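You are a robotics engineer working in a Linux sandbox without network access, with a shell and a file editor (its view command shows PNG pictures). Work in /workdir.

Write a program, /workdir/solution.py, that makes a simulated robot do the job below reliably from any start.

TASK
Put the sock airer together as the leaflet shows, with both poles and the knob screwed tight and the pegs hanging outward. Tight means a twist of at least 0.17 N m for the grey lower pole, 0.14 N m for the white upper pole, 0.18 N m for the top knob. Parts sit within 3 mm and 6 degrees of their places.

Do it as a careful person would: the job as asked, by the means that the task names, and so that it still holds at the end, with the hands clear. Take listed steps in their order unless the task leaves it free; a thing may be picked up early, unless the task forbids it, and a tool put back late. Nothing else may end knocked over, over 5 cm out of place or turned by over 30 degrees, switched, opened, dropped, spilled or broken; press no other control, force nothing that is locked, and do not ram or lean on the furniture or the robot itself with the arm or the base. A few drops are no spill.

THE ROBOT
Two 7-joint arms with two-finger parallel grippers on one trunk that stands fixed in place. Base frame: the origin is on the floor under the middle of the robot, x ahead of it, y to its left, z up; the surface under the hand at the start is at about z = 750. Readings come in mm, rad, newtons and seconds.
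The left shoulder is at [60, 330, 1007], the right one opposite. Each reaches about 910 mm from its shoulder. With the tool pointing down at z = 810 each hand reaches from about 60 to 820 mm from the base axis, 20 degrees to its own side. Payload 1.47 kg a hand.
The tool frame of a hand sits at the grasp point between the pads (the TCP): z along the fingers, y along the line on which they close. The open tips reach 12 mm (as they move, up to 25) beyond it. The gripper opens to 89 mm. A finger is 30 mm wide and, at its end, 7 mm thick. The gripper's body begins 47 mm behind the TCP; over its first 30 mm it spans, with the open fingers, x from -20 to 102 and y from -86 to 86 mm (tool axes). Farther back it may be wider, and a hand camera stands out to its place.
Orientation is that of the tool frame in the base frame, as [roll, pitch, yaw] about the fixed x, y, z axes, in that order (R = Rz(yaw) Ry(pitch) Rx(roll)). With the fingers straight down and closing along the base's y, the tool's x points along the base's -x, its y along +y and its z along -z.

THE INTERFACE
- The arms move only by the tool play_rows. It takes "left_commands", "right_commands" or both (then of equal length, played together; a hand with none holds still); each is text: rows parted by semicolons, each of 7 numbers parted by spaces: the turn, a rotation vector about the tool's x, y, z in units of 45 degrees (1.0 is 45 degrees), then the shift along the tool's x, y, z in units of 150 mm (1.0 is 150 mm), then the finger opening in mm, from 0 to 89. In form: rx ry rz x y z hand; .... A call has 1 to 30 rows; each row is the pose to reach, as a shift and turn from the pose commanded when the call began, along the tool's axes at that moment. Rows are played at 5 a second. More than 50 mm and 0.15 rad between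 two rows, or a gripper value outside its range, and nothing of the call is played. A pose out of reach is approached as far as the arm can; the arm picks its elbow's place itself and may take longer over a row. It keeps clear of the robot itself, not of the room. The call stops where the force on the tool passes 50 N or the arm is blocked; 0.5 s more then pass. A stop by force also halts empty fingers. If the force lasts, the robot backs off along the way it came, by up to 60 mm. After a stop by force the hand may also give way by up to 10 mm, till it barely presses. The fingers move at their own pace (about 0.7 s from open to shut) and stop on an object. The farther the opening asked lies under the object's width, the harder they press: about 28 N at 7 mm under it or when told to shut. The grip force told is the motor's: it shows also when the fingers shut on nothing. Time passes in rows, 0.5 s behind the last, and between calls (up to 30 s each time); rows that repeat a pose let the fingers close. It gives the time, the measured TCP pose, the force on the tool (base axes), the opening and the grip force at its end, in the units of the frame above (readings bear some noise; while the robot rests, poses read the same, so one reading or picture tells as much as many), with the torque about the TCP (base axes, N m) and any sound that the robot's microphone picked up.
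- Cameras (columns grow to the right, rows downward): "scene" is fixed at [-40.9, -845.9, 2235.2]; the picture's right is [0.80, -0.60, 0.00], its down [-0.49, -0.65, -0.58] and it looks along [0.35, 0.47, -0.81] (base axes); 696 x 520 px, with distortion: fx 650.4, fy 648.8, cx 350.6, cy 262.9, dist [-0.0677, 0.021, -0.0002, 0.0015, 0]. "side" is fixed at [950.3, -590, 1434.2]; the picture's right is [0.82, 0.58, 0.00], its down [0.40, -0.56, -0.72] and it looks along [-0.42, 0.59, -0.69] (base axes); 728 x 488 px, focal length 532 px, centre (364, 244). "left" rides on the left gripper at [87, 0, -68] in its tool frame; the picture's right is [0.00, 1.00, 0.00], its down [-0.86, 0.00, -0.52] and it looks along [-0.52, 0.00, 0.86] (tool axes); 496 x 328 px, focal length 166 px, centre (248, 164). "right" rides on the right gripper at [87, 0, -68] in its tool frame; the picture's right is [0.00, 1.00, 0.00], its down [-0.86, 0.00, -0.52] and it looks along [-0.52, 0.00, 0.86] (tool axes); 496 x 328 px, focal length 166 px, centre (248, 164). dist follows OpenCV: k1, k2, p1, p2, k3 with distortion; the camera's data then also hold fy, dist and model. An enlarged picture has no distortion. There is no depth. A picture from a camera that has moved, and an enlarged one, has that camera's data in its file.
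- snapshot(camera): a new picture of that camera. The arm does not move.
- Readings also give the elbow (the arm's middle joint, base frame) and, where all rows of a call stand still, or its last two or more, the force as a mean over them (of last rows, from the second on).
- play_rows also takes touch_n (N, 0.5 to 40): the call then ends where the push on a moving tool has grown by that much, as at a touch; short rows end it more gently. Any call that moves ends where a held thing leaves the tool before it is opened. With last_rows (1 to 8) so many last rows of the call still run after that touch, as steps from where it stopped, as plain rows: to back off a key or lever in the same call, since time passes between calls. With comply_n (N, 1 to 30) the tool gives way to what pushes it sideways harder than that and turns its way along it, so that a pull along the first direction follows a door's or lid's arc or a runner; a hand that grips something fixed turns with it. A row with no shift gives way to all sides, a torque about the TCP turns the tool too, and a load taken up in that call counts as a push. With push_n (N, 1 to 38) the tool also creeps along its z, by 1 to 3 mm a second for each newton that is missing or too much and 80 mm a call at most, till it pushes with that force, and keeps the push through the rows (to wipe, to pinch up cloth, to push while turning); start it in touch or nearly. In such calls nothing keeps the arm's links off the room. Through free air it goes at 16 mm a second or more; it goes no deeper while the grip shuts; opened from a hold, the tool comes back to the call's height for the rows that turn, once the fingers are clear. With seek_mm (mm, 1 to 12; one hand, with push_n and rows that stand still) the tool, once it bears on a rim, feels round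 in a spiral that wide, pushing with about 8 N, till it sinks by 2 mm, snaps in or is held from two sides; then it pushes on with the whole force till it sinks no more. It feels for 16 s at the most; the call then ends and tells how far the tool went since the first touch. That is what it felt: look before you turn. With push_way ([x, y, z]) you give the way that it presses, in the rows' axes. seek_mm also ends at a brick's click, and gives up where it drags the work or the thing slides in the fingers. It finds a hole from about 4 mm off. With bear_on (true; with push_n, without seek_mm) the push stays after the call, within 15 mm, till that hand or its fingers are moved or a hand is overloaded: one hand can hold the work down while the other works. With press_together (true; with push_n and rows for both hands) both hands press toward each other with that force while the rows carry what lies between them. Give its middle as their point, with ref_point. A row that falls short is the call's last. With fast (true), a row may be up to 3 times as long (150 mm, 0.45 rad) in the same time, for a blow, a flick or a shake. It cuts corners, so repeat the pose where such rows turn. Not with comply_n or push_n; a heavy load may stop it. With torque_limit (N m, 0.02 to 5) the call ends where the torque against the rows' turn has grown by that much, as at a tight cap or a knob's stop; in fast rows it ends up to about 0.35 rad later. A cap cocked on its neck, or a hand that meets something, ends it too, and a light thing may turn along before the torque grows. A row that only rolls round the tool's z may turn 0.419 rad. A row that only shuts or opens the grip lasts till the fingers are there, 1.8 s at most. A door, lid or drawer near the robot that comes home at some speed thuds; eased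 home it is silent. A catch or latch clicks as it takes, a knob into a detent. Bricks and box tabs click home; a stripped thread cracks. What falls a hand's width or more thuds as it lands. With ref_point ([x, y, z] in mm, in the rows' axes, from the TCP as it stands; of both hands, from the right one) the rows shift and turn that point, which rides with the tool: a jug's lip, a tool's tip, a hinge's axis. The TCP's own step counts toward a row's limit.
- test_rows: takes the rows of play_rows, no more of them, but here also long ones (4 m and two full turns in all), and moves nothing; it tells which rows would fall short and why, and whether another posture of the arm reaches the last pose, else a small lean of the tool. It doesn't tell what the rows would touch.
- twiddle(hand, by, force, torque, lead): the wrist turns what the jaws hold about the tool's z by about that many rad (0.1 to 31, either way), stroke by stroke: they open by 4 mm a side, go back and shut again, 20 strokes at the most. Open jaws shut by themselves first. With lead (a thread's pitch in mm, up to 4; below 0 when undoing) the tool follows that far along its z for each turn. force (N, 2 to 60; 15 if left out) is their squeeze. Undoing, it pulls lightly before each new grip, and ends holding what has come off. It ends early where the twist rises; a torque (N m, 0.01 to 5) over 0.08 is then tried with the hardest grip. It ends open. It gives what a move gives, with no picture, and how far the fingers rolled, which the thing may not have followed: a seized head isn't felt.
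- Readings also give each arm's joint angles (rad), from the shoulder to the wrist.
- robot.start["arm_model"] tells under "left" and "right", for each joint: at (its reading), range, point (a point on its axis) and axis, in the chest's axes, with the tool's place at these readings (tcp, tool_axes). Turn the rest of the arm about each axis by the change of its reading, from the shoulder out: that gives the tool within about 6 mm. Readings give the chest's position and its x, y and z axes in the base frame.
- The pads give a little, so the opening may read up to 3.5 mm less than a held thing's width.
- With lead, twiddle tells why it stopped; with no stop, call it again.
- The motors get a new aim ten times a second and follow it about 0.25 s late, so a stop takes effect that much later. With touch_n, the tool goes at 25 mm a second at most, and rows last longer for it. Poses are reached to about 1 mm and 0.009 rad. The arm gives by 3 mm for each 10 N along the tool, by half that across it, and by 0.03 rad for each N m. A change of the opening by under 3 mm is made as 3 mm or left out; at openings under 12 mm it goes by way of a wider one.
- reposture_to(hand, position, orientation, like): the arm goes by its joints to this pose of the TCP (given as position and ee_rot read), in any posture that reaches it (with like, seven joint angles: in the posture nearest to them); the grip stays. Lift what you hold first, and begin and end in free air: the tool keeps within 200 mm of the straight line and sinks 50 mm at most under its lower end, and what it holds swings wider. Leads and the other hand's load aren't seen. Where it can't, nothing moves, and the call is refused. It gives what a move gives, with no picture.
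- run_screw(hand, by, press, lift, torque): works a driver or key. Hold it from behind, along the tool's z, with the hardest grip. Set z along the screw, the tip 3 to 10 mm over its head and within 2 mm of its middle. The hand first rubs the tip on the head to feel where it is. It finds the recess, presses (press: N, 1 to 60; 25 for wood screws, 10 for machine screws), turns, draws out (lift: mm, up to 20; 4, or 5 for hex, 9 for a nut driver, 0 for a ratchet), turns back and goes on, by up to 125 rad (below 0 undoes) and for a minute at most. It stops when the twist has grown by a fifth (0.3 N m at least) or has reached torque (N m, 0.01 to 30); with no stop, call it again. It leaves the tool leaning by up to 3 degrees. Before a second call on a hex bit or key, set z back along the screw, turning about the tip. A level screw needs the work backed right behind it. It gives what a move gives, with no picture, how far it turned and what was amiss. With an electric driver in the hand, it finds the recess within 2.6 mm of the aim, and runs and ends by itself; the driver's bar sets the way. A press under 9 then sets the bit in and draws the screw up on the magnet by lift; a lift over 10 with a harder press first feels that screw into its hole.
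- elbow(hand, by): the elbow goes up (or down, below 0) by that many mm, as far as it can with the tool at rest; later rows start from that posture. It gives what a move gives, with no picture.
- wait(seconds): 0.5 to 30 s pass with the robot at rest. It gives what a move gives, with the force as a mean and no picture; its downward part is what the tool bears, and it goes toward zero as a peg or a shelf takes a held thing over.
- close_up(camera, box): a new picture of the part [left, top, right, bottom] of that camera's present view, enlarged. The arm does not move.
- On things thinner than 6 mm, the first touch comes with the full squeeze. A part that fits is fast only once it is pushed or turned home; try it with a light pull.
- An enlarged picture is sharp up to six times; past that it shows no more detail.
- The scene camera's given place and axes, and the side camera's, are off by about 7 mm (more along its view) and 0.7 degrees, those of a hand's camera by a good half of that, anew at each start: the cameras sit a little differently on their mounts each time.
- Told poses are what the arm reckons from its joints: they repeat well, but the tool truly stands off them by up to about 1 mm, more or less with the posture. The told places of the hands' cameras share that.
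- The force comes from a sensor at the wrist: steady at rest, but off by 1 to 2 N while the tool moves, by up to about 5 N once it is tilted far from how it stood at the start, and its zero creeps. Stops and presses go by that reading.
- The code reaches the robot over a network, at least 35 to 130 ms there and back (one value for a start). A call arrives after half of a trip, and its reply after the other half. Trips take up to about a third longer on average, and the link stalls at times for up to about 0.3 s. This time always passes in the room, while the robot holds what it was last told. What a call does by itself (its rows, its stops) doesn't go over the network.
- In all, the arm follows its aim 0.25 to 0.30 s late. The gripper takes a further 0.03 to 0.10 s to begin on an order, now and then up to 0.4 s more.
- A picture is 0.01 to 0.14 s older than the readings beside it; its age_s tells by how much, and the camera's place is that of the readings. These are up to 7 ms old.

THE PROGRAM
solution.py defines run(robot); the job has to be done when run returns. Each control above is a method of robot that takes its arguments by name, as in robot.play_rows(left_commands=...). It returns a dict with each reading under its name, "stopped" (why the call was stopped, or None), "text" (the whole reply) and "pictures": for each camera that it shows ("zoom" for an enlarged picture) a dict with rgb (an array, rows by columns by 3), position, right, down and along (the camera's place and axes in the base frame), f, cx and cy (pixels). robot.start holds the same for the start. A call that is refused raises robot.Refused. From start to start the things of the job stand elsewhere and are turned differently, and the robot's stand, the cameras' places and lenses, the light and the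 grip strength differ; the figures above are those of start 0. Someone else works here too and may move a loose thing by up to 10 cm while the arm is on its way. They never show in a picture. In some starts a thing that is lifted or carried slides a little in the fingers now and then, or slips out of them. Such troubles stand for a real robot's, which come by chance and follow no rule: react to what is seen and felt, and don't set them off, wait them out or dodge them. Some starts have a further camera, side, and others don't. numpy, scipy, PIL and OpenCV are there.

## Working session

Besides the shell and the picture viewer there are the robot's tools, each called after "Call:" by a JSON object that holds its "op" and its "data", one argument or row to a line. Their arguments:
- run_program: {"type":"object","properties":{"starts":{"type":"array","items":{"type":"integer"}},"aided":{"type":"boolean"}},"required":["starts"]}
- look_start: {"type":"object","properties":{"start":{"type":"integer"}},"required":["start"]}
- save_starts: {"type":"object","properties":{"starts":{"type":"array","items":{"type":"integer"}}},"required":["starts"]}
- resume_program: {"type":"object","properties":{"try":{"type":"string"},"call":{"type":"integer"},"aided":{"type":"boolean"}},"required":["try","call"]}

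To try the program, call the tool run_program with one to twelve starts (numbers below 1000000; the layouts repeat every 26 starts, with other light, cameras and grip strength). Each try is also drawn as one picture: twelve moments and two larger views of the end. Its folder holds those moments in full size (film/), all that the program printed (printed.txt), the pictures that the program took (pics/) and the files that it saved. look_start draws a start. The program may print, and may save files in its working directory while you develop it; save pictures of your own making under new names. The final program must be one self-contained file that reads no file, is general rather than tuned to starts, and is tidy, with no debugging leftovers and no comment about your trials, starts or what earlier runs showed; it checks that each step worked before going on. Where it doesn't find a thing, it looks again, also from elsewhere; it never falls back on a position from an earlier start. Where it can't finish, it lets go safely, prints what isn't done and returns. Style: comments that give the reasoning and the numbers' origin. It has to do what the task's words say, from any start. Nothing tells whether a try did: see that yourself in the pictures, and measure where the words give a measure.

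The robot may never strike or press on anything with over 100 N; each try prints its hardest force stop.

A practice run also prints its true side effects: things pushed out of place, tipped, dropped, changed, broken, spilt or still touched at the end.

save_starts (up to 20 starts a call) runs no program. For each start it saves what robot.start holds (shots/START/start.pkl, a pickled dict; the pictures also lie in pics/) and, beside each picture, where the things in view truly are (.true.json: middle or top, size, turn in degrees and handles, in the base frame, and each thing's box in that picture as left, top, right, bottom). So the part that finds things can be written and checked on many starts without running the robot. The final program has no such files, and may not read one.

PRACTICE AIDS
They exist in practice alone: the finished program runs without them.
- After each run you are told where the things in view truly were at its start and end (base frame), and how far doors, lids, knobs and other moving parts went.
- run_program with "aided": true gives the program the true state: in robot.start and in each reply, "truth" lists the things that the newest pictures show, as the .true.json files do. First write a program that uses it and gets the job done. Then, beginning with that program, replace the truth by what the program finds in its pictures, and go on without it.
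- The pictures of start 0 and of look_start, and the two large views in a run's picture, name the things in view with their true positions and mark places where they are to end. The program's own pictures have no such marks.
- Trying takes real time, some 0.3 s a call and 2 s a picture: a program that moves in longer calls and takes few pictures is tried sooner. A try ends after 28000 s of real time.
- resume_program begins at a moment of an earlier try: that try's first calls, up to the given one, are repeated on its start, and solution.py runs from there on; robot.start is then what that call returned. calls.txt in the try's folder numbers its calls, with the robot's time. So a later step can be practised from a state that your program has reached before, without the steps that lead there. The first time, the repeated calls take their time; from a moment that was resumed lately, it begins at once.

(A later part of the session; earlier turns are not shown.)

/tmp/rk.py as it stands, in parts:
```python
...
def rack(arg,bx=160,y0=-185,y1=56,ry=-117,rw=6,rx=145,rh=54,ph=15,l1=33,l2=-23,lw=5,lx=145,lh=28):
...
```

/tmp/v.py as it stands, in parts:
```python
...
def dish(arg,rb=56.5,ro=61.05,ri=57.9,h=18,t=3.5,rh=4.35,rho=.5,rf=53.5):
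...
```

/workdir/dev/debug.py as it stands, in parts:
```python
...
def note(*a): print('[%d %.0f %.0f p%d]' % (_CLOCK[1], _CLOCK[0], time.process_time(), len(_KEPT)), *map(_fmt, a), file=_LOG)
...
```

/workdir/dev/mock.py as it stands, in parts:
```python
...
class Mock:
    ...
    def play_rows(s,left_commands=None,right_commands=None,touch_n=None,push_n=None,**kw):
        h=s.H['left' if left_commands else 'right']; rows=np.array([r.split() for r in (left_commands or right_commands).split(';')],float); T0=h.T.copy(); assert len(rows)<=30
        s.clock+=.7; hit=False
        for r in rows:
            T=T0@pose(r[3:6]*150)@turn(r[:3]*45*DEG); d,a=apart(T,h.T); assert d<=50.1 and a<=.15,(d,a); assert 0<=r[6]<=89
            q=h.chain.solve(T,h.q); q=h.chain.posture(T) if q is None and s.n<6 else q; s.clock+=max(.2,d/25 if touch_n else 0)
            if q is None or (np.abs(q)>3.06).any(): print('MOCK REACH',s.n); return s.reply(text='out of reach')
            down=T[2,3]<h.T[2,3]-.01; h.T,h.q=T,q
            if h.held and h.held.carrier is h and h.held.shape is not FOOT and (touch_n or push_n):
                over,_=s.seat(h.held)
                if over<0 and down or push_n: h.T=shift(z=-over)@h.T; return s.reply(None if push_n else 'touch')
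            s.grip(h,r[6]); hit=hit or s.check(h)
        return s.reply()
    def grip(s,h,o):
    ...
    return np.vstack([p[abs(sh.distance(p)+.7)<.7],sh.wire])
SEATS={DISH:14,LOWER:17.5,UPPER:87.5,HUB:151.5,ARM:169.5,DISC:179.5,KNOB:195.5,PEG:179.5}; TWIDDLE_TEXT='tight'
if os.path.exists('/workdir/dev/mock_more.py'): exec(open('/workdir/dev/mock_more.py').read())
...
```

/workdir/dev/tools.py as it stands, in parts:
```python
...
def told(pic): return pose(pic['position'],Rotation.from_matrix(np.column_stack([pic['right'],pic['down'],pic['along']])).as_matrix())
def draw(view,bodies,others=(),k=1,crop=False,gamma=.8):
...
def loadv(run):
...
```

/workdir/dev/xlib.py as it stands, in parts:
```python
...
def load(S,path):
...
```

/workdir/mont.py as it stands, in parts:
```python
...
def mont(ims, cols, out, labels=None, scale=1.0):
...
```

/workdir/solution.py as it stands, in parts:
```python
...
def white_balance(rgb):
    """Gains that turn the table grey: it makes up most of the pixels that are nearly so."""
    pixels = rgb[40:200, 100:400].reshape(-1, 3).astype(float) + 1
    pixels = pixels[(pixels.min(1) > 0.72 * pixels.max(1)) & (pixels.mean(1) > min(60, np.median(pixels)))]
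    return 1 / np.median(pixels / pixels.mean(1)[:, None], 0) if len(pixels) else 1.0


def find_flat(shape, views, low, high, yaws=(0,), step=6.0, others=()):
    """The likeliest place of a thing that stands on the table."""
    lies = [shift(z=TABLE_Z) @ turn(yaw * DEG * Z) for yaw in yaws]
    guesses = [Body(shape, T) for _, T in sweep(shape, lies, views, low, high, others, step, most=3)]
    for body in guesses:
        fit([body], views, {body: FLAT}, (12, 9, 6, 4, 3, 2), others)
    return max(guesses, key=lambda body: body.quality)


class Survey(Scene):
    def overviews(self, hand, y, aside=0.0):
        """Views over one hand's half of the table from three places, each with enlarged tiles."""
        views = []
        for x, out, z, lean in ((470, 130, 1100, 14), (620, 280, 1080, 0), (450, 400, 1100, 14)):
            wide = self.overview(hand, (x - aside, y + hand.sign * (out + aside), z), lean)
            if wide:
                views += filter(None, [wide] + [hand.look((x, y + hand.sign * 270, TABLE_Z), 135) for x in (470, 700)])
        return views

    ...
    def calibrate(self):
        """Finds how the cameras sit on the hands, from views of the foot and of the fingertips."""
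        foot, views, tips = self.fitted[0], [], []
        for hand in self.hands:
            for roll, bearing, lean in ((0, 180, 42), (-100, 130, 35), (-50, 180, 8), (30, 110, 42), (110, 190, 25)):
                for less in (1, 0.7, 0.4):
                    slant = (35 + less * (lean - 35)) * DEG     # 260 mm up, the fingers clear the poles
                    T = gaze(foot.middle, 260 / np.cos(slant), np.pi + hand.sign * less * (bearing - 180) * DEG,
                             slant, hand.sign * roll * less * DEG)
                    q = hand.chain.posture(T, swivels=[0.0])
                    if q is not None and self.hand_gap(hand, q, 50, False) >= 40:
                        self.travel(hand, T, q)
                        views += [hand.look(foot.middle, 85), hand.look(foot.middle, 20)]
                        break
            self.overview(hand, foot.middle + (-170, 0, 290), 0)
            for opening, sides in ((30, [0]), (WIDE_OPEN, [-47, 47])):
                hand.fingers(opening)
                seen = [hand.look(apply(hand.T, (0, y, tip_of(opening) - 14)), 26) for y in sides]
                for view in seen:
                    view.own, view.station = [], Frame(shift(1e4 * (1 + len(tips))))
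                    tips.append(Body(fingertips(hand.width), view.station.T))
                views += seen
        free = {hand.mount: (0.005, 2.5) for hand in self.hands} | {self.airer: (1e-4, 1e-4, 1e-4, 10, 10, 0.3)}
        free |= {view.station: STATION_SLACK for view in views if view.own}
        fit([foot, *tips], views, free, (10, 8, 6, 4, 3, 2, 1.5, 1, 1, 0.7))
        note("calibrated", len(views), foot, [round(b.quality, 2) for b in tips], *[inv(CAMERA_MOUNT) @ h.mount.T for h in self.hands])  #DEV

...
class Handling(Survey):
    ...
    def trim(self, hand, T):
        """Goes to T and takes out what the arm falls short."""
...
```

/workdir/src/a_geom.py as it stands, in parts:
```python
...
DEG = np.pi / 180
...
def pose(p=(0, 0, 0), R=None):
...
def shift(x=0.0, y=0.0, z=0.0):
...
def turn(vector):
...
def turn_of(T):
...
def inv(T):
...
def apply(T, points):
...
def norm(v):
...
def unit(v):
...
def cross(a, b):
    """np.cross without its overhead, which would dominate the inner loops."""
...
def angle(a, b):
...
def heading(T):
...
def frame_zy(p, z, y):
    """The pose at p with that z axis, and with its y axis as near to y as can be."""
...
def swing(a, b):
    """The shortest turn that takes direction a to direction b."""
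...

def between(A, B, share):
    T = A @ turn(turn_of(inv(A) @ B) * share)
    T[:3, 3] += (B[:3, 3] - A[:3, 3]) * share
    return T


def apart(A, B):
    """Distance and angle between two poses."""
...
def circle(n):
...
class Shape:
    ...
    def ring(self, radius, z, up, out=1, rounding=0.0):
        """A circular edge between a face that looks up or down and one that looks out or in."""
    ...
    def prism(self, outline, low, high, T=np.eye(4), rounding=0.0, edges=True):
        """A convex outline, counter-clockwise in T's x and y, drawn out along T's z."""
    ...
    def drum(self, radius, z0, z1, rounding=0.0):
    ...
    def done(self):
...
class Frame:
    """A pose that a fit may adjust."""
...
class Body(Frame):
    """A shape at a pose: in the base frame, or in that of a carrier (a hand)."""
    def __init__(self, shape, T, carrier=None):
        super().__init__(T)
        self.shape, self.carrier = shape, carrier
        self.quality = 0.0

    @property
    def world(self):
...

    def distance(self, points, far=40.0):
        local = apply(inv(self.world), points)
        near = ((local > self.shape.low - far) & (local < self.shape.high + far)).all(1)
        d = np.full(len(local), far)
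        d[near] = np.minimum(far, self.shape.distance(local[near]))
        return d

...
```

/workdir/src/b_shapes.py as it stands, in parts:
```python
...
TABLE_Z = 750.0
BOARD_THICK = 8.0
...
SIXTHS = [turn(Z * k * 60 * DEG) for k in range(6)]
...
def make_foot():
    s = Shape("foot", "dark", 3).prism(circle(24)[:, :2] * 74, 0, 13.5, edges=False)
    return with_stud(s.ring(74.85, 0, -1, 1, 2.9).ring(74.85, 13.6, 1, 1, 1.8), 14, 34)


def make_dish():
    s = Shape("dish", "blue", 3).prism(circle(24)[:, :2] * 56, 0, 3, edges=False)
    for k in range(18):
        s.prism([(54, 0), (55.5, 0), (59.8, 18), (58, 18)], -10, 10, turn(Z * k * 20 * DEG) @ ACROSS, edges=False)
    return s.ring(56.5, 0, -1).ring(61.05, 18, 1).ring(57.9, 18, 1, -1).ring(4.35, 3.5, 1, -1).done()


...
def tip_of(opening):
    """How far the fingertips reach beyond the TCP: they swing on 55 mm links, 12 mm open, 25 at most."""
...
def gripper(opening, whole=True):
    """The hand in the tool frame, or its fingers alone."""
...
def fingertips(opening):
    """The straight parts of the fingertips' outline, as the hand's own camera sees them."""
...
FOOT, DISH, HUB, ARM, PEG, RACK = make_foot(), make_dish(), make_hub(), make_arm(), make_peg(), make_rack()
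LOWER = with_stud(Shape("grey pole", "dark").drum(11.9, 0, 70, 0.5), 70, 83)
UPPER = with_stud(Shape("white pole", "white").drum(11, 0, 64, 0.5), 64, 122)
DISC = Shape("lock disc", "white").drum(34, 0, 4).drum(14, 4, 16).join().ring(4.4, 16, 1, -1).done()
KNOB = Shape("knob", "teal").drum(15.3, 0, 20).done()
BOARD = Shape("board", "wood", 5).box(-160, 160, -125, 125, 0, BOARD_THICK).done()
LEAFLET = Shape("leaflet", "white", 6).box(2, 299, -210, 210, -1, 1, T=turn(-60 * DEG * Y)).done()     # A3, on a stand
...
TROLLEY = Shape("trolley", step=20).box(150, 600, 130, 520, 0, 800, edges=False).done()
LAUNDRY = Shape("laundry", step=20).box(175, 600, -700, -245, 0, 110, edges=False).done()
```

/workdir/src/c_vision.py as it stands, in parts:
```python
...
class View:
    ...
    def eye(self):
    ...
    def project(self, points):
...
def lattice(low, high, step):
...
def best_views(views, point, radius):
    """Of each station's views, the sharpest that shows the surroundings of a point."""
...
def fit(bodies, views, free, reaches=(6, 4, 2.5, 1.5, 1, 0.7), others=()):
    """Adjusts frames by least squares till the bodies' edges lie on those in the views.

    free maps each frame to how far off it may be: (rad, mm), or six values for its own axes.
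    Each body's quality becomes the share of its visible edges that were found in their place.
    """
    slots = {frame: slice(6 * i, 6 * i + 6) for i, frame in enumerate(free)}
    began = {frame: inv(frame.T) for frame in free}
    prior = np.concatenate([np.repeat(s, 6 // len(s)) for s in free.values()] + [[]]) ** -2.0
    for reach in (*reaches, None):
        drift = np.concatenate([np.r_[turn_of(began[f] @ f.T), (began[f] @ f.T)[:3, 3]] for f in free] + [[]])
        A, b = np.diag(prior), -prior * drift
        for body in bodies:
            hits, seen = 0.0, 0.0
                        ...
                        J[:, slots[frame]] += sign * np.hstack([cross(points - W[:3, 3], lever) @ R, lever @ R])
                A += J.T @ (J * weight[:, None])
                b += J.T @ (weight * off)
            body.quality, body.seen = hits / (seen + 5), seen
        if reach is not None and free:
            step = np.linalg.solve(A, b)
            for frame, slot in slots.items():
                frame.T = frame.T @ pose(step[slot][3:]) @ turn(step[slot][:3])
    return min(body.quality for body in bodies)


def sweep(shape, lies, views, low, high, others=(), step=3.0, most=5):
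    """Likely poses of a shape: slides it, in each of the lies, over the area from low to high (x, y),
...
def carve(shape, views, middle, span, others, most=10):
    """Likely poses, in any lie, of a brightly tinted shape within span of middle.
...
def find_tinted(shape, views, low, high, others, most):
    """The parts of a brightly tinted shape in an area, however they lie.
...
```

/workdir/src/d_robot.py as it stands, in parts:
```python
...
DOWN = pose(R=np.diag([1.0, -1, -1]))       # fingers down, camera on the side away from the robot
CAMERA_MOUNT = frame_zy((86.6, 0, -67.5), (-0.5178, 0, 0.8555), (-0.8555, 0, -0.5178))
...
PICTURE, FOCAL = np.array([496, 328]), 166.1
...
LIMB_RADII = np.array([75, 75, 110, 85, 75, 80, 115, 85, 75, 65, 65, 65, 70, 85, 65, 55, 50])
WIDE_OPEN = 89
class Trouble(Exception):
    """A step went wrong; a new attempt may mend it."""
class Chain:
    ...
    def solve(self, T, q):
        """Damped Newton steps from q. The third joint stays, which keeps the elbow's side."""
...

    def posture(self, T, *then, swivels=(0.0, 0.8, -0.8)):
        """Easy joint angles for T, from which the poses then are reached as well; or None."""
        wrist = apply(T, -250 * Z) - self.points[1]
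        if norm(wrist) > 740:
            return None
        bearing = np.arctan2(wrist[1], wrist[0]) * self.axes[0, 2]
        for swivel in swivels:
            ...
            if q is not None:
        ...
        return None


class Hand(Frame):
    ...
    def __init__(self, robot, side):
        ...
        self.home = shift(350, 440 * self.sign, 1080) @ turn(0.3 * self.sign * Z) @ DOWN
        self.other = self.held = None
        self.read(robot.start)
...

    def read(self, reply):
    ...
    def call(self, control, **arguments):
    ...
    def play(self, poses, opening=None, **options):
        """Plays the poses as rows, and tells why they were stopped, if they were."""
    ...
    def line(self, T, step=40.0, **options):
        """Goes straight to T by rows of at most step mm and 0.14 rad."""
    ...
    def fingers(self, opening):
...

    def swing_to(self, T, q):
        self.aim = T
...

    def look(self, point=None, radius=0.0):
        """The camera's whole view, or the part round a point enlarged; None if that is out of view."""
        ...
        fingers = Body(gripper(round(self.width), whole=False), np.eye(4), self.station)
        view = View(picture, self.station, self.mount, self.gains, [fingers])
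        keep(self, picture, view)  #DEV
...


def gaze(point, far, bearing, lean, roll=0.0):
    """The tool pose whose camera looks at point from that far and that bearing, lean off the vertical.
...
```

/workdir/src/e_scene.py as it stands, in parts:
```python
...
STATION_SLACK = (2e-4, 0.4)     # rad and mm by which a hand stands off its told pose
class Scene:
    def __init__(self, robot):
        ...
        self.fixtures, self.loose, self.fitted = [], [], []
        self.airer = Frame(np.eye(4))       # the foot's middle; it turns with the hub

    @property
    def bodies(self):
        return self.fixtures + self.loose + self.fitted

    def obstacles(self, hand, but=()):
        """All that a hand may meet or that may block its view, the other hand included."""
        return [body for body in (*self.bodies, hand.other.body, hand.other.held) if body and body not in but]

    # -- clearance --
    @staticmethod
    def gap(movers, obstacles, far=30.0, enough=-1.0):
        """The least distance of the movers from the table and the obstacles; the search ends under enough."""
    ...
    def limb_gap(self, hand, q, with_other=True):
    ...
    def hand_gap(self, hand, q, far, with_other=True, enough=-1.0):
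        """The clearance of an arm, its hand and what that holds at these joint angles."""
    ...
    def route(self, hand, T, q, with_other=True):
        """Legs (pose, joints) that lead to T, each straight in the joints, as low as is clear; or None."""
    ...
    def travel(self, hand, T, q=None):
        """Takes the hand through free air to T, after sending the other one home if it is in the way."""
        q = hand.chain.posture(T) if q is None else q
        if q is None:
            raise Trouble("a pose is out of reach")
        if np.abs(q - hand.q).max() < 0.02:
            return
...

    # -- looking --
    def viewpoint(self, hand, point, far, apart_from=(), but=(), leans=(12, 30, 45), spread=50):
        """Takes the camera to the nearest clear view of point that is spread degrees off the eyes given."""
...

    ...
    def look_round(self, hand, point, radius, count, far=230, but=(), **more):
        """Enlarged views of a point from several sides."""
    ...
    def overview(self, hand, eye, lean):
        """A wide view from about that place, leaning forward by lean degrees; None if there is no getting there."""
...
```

View /workdir/pics/a.png

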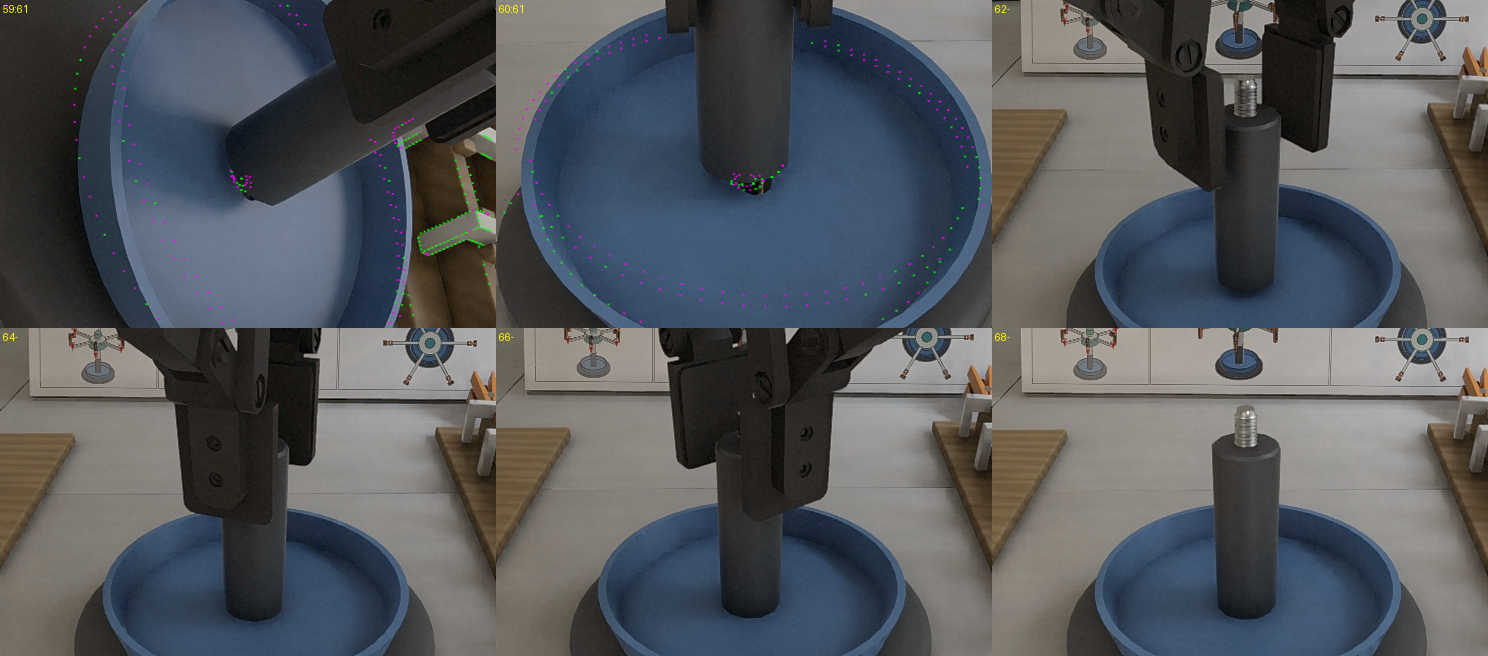

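```bash
cd /workdir && cat > /tmp/edge.py <<'E'
exec(open('/workdir/dev/tools.py').read())
ims=[]
for s in range(12):
    T={}
    for f in glob.glob(f'shots/{s}/pics/*.true.json'):
        d=json.load(open(f)); L=d if isinstance(d,list) else [v for v in d.values() if isinstance(v,list)][0]
        for t in L: T[(t['name'],tuple(t['centre']))]=t
    foot=[t for t in T.values() if 'foot' in t['name']][0]['centre']; arms=np.array([t['centre'] for t in T.values() if 'arm' in t['name']])
    st=pickle.load(open(f'shots/{s}/start.pkl','rb')); p=st['pictures']['scene']
    ax=(arms[:,0].min()+arms[:,0].max())/2; ay=arms[:,1].mean()
    g=lattice((ax-350,ay-400,750),(ax+450,ay+800,750),3.2)[:,:,0][::-1,::-1]
    c=apply(inv(told(p)),g); u=c[...,:2]/c[...,2:]; r2=(u**2).sum(-1,keepdims=True); d=p.get('dist',[0,0]); u=u*(1+d[0]*r2+d[1]*r2**2)*p['f']+(p['cx'],p['cy'])
    im=cv2.remap(p['rgb'],u.astype('float32'),None,cv2.INTER_LINEAR); im=(255*(im/255)**.7).astype('uint8')
    for x in (-235,): cv2.line(im,(0,int((450-x)/3.2)),(999,int((450-x)/3.2)),(255,0,0),1)
    cv2.line(im,(int((800+240)/3.2),0),(int((800+240)/3.2),999),(255,0,0),1)
    ims.append(im); print(s,foot,ax,round(ay),len(arms),foot[0]-ax,round(foot[1]-ay))
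mont.mont(ims,4,'/workdir/pics/a.png',[str(i) for i in range(12)])
E
python /tmp/edge.py
```

```text
0 [586.0, 25.0, 767.0] 575.0 -171 6 11.0 196
1 [677.0, 2.0, 767.0] 578.0 -187 6 99.0 189
2 [676.0, -104.0, 767.0] 616.0 -321 6 60.0 217
3 [647.0, -78.0, 767.0] 567.0 -273 6 80.0 195
4 [615.0, -81.0, 767.0] 575.0 -271 6 40.0 190
5 [655.0, -63.0, 767.0] 569.0 -251 6 86.0 188
6 [709.0, -50.0, 767.0] 624.0 -269 6 85.0 219
7 [724.0, 111.0, 767.0] 625.0 -121 6 99.0 232
8 [652.0, 82.0, 767.0] 578.0 -130 6 74.0 212
9 [652.0, -147.0, 767.0] 575.0 -321 6 77.0 174
10 [556.0, 1.0, 767.0] 527.0 -228 6 29.0 229
11 [638.0, -13.0, 767.0] 575.0 -221 6 63.0 208
```

View /workdir/pics/a.png

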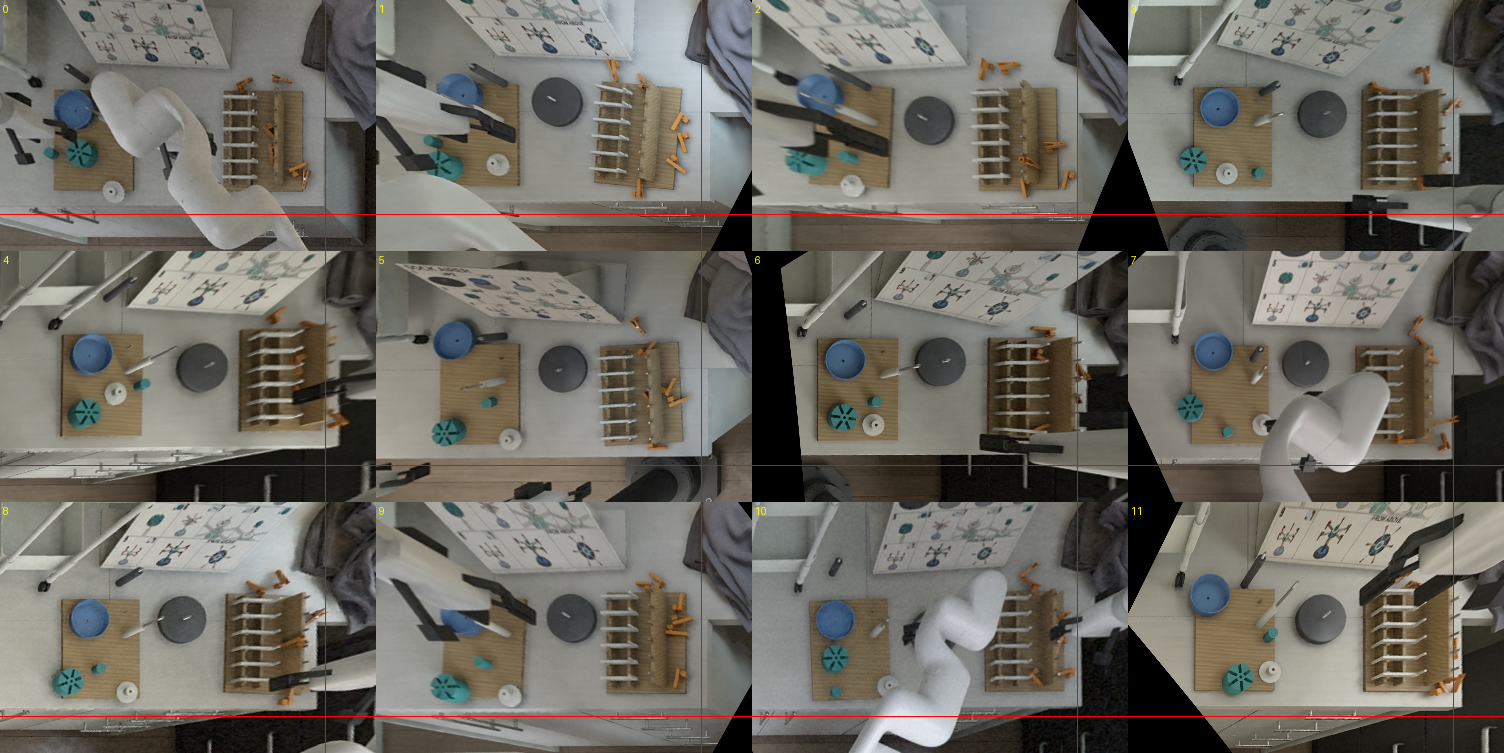

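```bash
cd /workdir && cat > /tmp/hub.py <<'E'
exec(open('/workdir/dev/tools.py').read())
V=loadv('009_start1'); ims=[]
for n,m in ((41,42),(42,45),(43,45),(44,45)):
    v=V[n](); b=[b for b in V[n]().state if b.shape is HUB][0]
    fit([b],[v],{b:(.05,2)},(3,2,1,1,.7),[v.other]); print(n,b.quality,apply(inv(b.world),v.eye))
    for z in ((28,18) if n<43 else (0,) if n==43 else (28,18)):
        g=lattice((-44,-44,z),(44,44,z),.25)[:,:,0][::-1,::-1]
        im=cv2.remap(v.rgb,v.project(apply(b.world,g)).astype('float32'),None,cv2.INTER_CUBIC); im=(255*(im/im.max())**.45).astype('uint8')
        for r in (19,25): cv2.circle(im,(176,176),r*4,(255,0,0),1)
        ims.append(im)
mont.mont(ims,4,'/workdir/pics/a.png',[str(i) for i in range(12)])
E
python /tmp/hub.py
```

```text
41 0.964200477326969 [ 84.17  26.61 137.45]
42 0.9404352806414662 [84.68 25.84 91.45]
43 0.9367088607594937 [222.53 -25.89 -29.3 ]
44 0.9599358974358975 [ 157.35 -115.29  135.82]
```

View /workdir/pics/a.png

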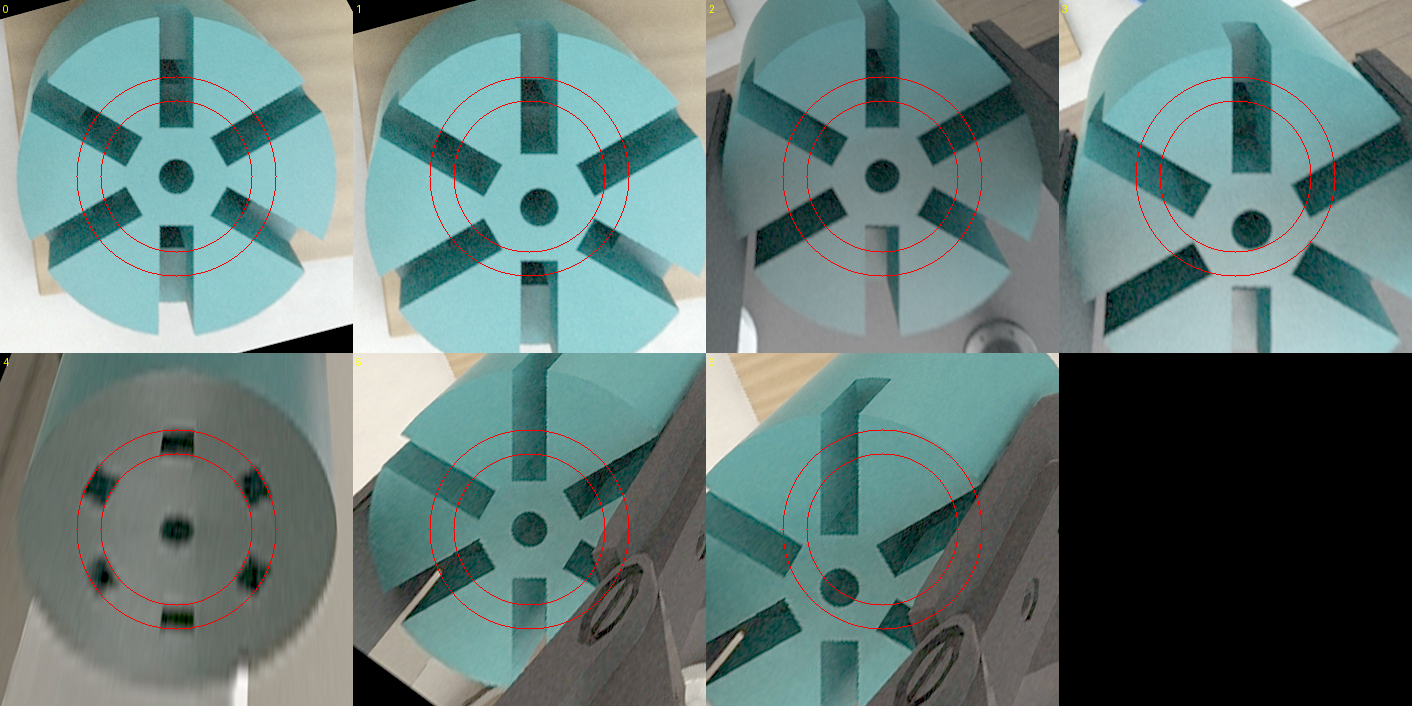

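```bash
cd /workdir && cat > /tmp/s.py <<'E'
exec(open('/workdir/dev/tools.py').read())
for s in (1,4):
    T={}
    for f in glob.glob(f'shots/{s}/pics/*.true.json'):
        d=json.load(open(f)); L=d if isinstance(d,list) else [v for v in d.values() if isinstance(v,list)][0]
        for t in L: T[t['name']]=t
    for t in T.values(): print(t['name'],t['size'],t['foot_top_z'],t['centre'])
V=loadv('008_start1'); vs=[V[n]() for n in range(48,69)]
for n,v in zip(range(48,69),vs): print(n,v.d['side'],round(v.f),v.eye.round(),end='; ')
A=Frame(shift(512,0,750)); foot=Body(FOOT,np.eye(4),A); dish=Body(DISH,shift(z=16),A); 
use=[vs[k-48] for k in (55,56,59,60,66,67,68)]
for z in (18,22,26):
    pole=Body(LOWER,shift(z=z),A)
    fit([foot,dish],use,{A:(1e-4,1e-4,1e-4,3,3,.1),dish:(.02,2),**{v.station:STATION_SLACK for v in use}})
    fit([foot,dish,pole],use[-2:],{pole:(.005,.005,.005,.3,.3,5)}); print(A.T[:3,3],dish.T[:3,3],pole.T[:3,3],foot.quality,dish.quality,pole.quality)
mont.mont([draw(v,[foot,dish]+[pole]*(i>4),[v.other],gamma=.7) for i,v in enumerate(use) if i!=4],3,'/workdir/pics/a.png',list('abcdef'))
E
python /tmp/s.py
```

```text
airer foot [150.0, 150.0, 34.0] [750.0, 784.0] [677.0, 2.0, 767.0]
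drip dish [122.0, 122.0, 18.0] [758.0, 776.0] [693.0, 289.0, 767.0]
slotted hub [79.0, 80.0, 28.0] [758.0, 786.0] [470.0, 336.0, 772.0]
lock disc [68.0, 68.0, 16.0] [758.0, 774.0] [479.0, 185.0, 766.0]
airer arm [107.0, 8.0, 43.0] [760.0, 803.0] [701.0, -197.0, 781.0]
hanging peg [29.0, 17.0, 60.0] [733.0, 783.0] [774.0, -181.0, 758.0]
airer foot [150.0, 150.0, 34.0] [750.0, 784.0] [615.0, -81.0, 767.0]
drip dish [122.0, 122.0, 18.0] [758.0, 776.0] [654.0, 276.0, 767.0]
slotted hub [79.0, 80.0, 28.0] [758.0, 786.0] [470.0, 298.0, 772.0]
lock disc [68.0, 68.0, 16.0] [758.0, 774.0] [537.0, 192.0, 766.0]
airer arm [107.0, 8.0, 43.0] [760.0, 803.0] [700.0, -271.0, 781.0]
hanging peg [29.0, 17.0, 60.0] [735.0, 792.0] [728.0, -403.0, 763.0]
48 right 385 [ 451. -399. 1100.]; 49 right 431 [ 451. -399. 1100.]; 50 left 351 [755. -40. 902.]; 51 left 432 [783. 201. 895.]; 52 left 285 [588. -76. 887.]; 53 right 726 [247.   2. 967.]; 54 right 556 [403. 172. 927.]; 55 left 394 [598. -92. 914.]; 56 right 560 [401. 170. 927.]; 57 left 626 [819. 147. 938.]; 58 left 445 [592.  12. 927.]; 59 right 876 [401. 170. 927.]; 60 right 865 [308.  -0. 927.]; 61 left 338 [443. -54. 917.]; 62 right 612 [308.  -0. 927.]; 63 left 338 [482. -82. 916.]; 64 right 612 [308.  -0. 927.]; 65 left 338 [561. -70. 917.]; 66 right 615 [308.  -0. 927.]; 67 left 542 [ 560.  -69. 1002.]; 68 right 612 [308.  -0. 927.]; [512.65   0.21 749.99] [-0.07 -0.52 15.55] [-0.22 -0.08 19.52] 0.9390243902439024 0.9433249370277078 0.9176991150442477
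[512.73   0.2  749.97] [-0.05 -0.53 15.47] [-0.23 -0.08 19.47] 0.9390243902439024 0.9434673366834171 0.9150442477876106
[512.8    0.16 749.94] [-0.05 -0.53 15.46] [-0.22 -0.06 23.8 ] 0.9390243902439024 0.9433249370277078 0.7067603160667252
```

View /workdir/pics/a.png

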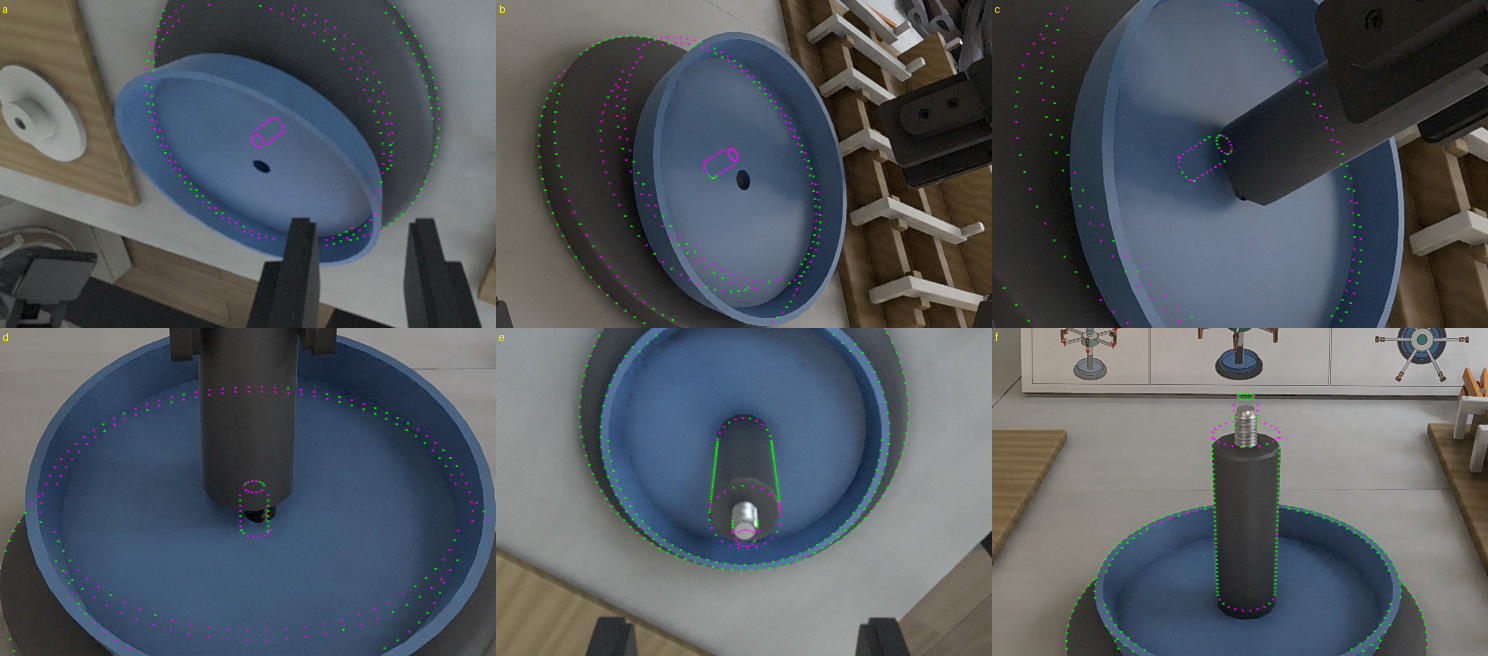

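```bash
cd /workdir && cp -r src /tmp/src_ctx2 && python - <<'E'
import re
def sub(f,a,b,n=1):
    s=open(f).read(); assert a in s,(f,a); open(f,'w').write(s.replace(a,b,n))
f='src/b_shapes.py'
sub(f,'''s.ring(56.5, 0, -1).ring(61.05, 18, 1).ring(57.9, 18, 1, -1).ring(4.35, 3.5, 1, -1)''','''s.ring(56.3, 0, -1).ring(61.1, 18, 1).ring(58, 18, 1, -1).ring(4.4, 4, 1, -1)''')
sub(f,'drum(11.9, 0, 70, 0.5)','drum(12.05, 0, 70, 0.7)')
sub(f,'drum(11, 0, 64, 0.5)','drum(10.9, 0, 64, 0.7)')
sub(f,'''KNOB = Shape("knob", "teal").drum(15.3, 0, 20).done()''','''KNOB = Shape("knob", "teal").drum(15.3, 0, 20).ring(4.4, 0, -1, -1).done()''')
sub(f,'''Shape("foot", "dark", 3).prism(circle(24)[:, :2] * 74, 0, 13.5, edges=False)''','''Shape("foot", "dark", 3).prism(circle(24)[:, :2] * 74, 0, 13.5, edges=False)
    s.prism(circle(12)[:, :2] * 55, 13, 16, edges=False)''')
sub(f,'1, 1, 1.8), 14, 34)','1, 1, 1.8), 16, 34)')
f='src/a_geom.py'
sub(f,'''def between(A, B, share):''','''def about(point, T):
    """The turn T, made about that point."""
    return pose(point) @ T @ pose(-np.asarray(point))


def between(A, B, share):''')
sub(f,'''    def distance(self, points, far=40.0):
        local''','''    @property
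    def lowest(self):
        return apply(self.world, self.shape.corners)[:, 2].min()

    def ride_on(self, carrier):
        self.T, self.carrier = self.world if carrier is None else inv(carrier.T) @ self.world, carrier

    def distance(self, points, far=40.0):
        local''')
sub(f,'        self.quality = 0.0\n','        self.quality = self.seen = 0.0\n')
f='src/c_vision.py'
sub(f,'''    return min(body.quality for body in bodies)''','''    return sum(body.quality * body.seen for body in bodies) / (sum(body.seen for body in bodies) + 1e-6)''')
sub(f,'''that were found in their place.
''','''that were found in their place;
    that share of them all is given back.
''')
f='src/d_robot.py'
sub(f,'self.gains, [fingers])','self.gains, [fingers, self.other.body])')
sub(f,'self.other = self.held = None','self.other = self.held = self.grasp = None')
sub(f,'''    def swing_to(self, T, q):''','''    def trim(self, T, **options):
        """Goes to T and takes out what the arm falls short."""
        for _ in range(4):
            far, turned = apart(self.T, T)
            if far < 0.3 and turned < 0.005 or self.line(T @ inv(self.T) @ self.aim, **options):
                break

    def swing_to(self, T, q):''')
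E
cat > src/f_grasps.py <<'E'
# ----------------------------------------------------------------------------------------
# The ways to hold each part. A final grasp is one with which the part can be fitted; from
# any other, the part is passed to the other hand.
# ----------------------------------------------------------------------------------------
class Grasp:
    def __init__(self, T, width, cost=0.0, final=False):
        self.T, self.width, self.cost, self.final = T, width, cost, final
        self.pads = apply(T, (tip_of(width) - 6) * Z)

    def spun(self, spin):
        return Grasp(spin @ self.T, self.width, self.cost, self.final)


@functools.cache
def spins_of(shape):
    """The turns about its axis that make no difference to holding or fitting a part."""
    return [turn(yaw * DEG * Z) for yaw in range(0, 1 if shape in (ARM, PEG) else 360, 20)]


def pinches(point, closing, width, tilts, depth, cost=0.0, final=False, aside=0.0):
    """Grasps from the part's top, tilted about the closing line, with the tips depth beyond point."""
    grasps = []
    for tilt, k in itertools.product(tilts, (1, -1)):
        top = X if closing[2] == 1 else unit(closing * closing[2] - Z)
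        approach = apply(turn(closing * tilt * DEG), top)
        tcp = point + approach * (depth - tip_of(width)) + aside * cross(closing, approach)
        grasps.append(Grasp(frame_zy(tcp, approach, k * closing), width, cost, final))
    return grasps


def peg_grasps():
    """A peg lies any way up, so each pair of its faces is tried from all round. The less of
    the faces the pads cover, the more a grasp costs."""
    faces = (((16.95, -4.5, -40), (16.95, 4.5, -14), X, 9.9, 0.0),      # the jaws, across
             ((12, 0, -40), (21.9, 0, -15), Y, 9.9, 0.0),               # the jaws, as they close
             ((-6.5, 0, 0), (6.5, 0, 16), Y, 13, 0.0),                  # the socket
             ((7.7, -6.5, 0), (7.7, 6.5, 16), X, 28.4, 0.0),            # the socket and the handles
             ((12, -5, -11.7), (21.9, 5, -11.7), Z, 59.2, 1.0))         # end to end
    depths = [(6.5, 0), (3, 0)] + [(d, k * a) for d, a in ((6.5, 7), (3, 7), (1, 8), (2.5, 12)) for k in (1, -1)]
    grasps = []
    for (low, high, closing, width, cost), (depth, aside) in itertools.product(faces, depths):
        face = lattice(low, high, 1.0).reshape(-1, 3)
        for grasp in pinches(np.add(low, high) / 2, closing, width, np.arange(16) * 22.5, depth, cost, aside=aside):
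            x, _, z = apply(inv(grasp.T), face).T
            area = np.sum((np.abs(x) < 15) & (z < tip_of(width)))
            if area > 35 and Body(gripper(width, False), grasp.T).distance(PEG.wire).min() > -0.3:
                grasp.cost += 100 / area
                grasp.final = grasp.T[2, 2] < -0.3 and area > 60
                grasps.append(grasp)
    return grasps


@functools.cache
def grasps_of(shape):
    if shape is DISH:       # wider than the hand opens: by the wall, which leans out by 14 degrees
        rim = np.array([59.4, 0, 18]), apply(turn(14 * DEG * Y), X), 3
        return pinches(*rim, [0], 11, 0, True) + pinches(*rim, [20, -20], 6, 1, True)
    if shape is LOWER:
        return (pinches(70 * Z, Y, 24, [0], 28, 0, True) + pinches(52 * Z, Y, 24, [25, 45], 12, 0, True)
                + pinches(52 * Z, Y, 24, [70, 90], 9, 0.5, True) + pinches(16 * Z, Y, 24, [90, 115], 8, 0.5))
    if shape is UPPER:      # from straight above, its rod ends 3 mm short of the palm
        return (pinches(64 * Z, Y, 22, [0], 11, 1, True) + pinches(46 * Z, Y, 22, [45], 10, 0, True)
                + pinches(46 * Z, Y, 22, [70, 90], 8, 0.5, True) + pinches(16 * Z, Y, 22, [90, 115], 7, 0.5))
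    if shape is HUB:
        return (pinches(28 * Z, Y, 80, [0], 18, 0, True) + pinches(20 * Z, Y, 80, [20, 40], 8, 0.5, True)
                + pinches(14 * Z, Y, 80, [135, 180], 0, 1) + pinches(np.array([-28, 0, 14]), Z, 28, [0], 6, 2))
    if shape is DISC:       # by the boss, or across the plate
        return (pinches(16 * Z, Y, 28, [0], 10, 0, True) + pinches(11 * Z, Y, 28, [20, 40], 2.5, 1, True, -9)
                + pinches(2 * Z, Y, 68, [180], 6, 1))
    if shape is KNOB:
        return (pinches(20 * Z, Y, 30.4, [0], 15, 0, True) + pinches(12 * Z, Y, 30.4, [20, 40], 5, 0.5, True, -8)
                + pinches(5 * Z, Y, 30.4, [90], 10, 1, False, 12) + pinches(0 * Z, Y, 30.4, [180], 8, 1)
                + pinches(20 * Z, Y, 30.4, [0], 8, 1, True))
    if shape is ARM:        # across the bar, between the rack's two rails; if it has fallen, by the bar's ends
        return [*(grasp for x, tilts, depth, cost in ((42, [0], 8, 0), (42, [20, -20, 35, -35], 8, 0.3), (50, [0, 25, -25], 8, 1))
                  for grasp in pinches(np.array([x, 0, 5]), Y, 8, tilts, depth, cost, True)),
                *(grasp for x in (21, 77) for grasp in pinches(np.array([x, 0, 4.9]), Z, 9.8, [90, -90], 2, 2))]
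    return peg_grasps()


E
cat > src/g_survey.py <<'E'
# ----------------------------------------------------------------------------------------
# Finding things.
# ----------------------------------------------------------------------------------------
FLAT = (1e-4, 1e-4, 0.1, 10, 10, 0.1)       # how a thing that stands on the table is free to move
FINE = (6, 4, 3, 2, 1.5, 1, 0.7)            # mm within which edges are looked for, round by round
# Shares of a shape's edges that are found: about 0.9 where it is, under 0.5 where it is not.
SURE, LIKELY, DOUBTFUL = 0.88, 0.7, 0.55


def white_balance(rgb):
    """Gains that turn the table grey: it makes up most of the pixels that are nearly so."""
    pixels = rgb[40:200, 100:400].reshape(-1, 3).astype(float) + 1
    pixels = pixels[(pixels.min(1) > 0.72 * pixels.max(1)) & (pixels.mean(1) > min(60, np.median(pixels)))]
    return 1 / np.median(pixels / pixels.mean(1)[:, None], 0) if len(pixels) else 1.0


def find_flat(shape, views, low, high, yaws=(0,), step=6.0, others=()):
    """The likeliest place of a thing that stands on the table."""
    lies = [shift(z=TABLE_Z) @ turn(yaw * DEG * Z) for yaw in yaws]
    guesses = [Body(shape, T) for _, T in sweep(shape, lies, views, low, high, others, step, most=3)]
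    for body in guesses:
        fit([body], views, {body: FLAT}, (12, 9, 6, 4, 3, 2), others)
    return max(guesses, key=lambda body: body.quality)


def lies_of(shape, fallen):
    """How a part may rest, at a height halfway between the table's and a board's."""
    turns = [np.eye(4), turn(np.pi * X)][:1 + fallen] * (shape is not ARM)
    if fallen and shape not in (DISH, DISC):
        turns += [turn(yaw * DEG * Z) @ turn(k * np.pi / 2 * X)
                  for yaw in range(0, 360, 12) for k in (1, -1)[:1 + (shape is ARM)]]
    return [shift(z=TABLE_Z + BOARD_THICK / 2 - Body(shape, T).lowest) @ T for T in (T @ pose(-shape.middle) for T in turns)]


def shakes_of(shape):
    """Changes of pose from which a fit is begun anew, in case it has settled on the wrong edges."""
    spins = [turn(yaw * DEG * Z) for yaw in range(0, 60 if shape is HUB else 1, 10)]
    return spins + [T for way in (Z, -Z, X, -X, Y, -Y) for T in (about(shape.middle, turn(8 / shape.radius * way)), pose(5 * way))]


class Survey(Scene):
    def measure(self, body, views, starts=None):
        """Fits one body, from as many of the starts as it takes, and gives the fit's quality."""
        others = [other for other in self.bodies if other is not body and other.shape.tint
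                  and norm(other.middle - body.middle) < other.shape.radius + 200]
        results = []
        for body.T in starts or [body.T @ shake for shake in shakes_of(body.shape)]:
            results.append((fit([body], views, {body: (0.15, 5)}, FINE, others), body.T))
            if body.quality > SURE:
                break
        body.quality, body.T = max(results, key=lambda result: result[0])
        return body.quality

    def lay_down(self, body):
        """Takes a part into the list of loose ones, its height evened to what it lies on."""
        for level in (TABLE_Z, TABLE_Z + BOARD_THICK):
            if abs(body.lowest - level) < 2.5 and not (body.shape is ARM and body.T[2, 2] > 0.9):
                body.T = shift(z=level - body.lowest) @ body.T
        self.loose.append(body)
        note("found", body)  #DEV

    def overviews(self, hand, aside=0.0):
        """Views over one hand's half of the table from three places, each with enlarged tiles."""
        views, y = [], (self.board.T[1, 3] + self.rack.T[1, 3]) / 2 - 30
        for x, out, z, lean in ((470, 130, 1100, 14), (620, 280, 1080, 0), (450, 400, 1100, 14)):
            wide = self.overview(hand, (x - abs(aside) / 2, y + hand.sign * (out + aside), z), lean)
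            if wide:
                tiles = [hand.look((x, y + hand.sign * (270 + aside), TABLE_Z), 135) for x in (470, 700)]
                views += filter(None, [wide, *tiles])
        return views

    def find_fixtures(self):
        views = []
        for hand in self.hands:
            hand.line(shift(z=max(0, 1090 - hand.T[2, 3])) @ hand.T)
            self.travel(hand, hand.home)
        for hand in self.hands:
            hand.gains = white_balance(self.overview(hand, (480, 140 * hand.sign, 1120), 22).rgb)
            views.append(hand.look())
        foot = find_flat(FOOT, views, (400, -300), (850, 300), step=5)
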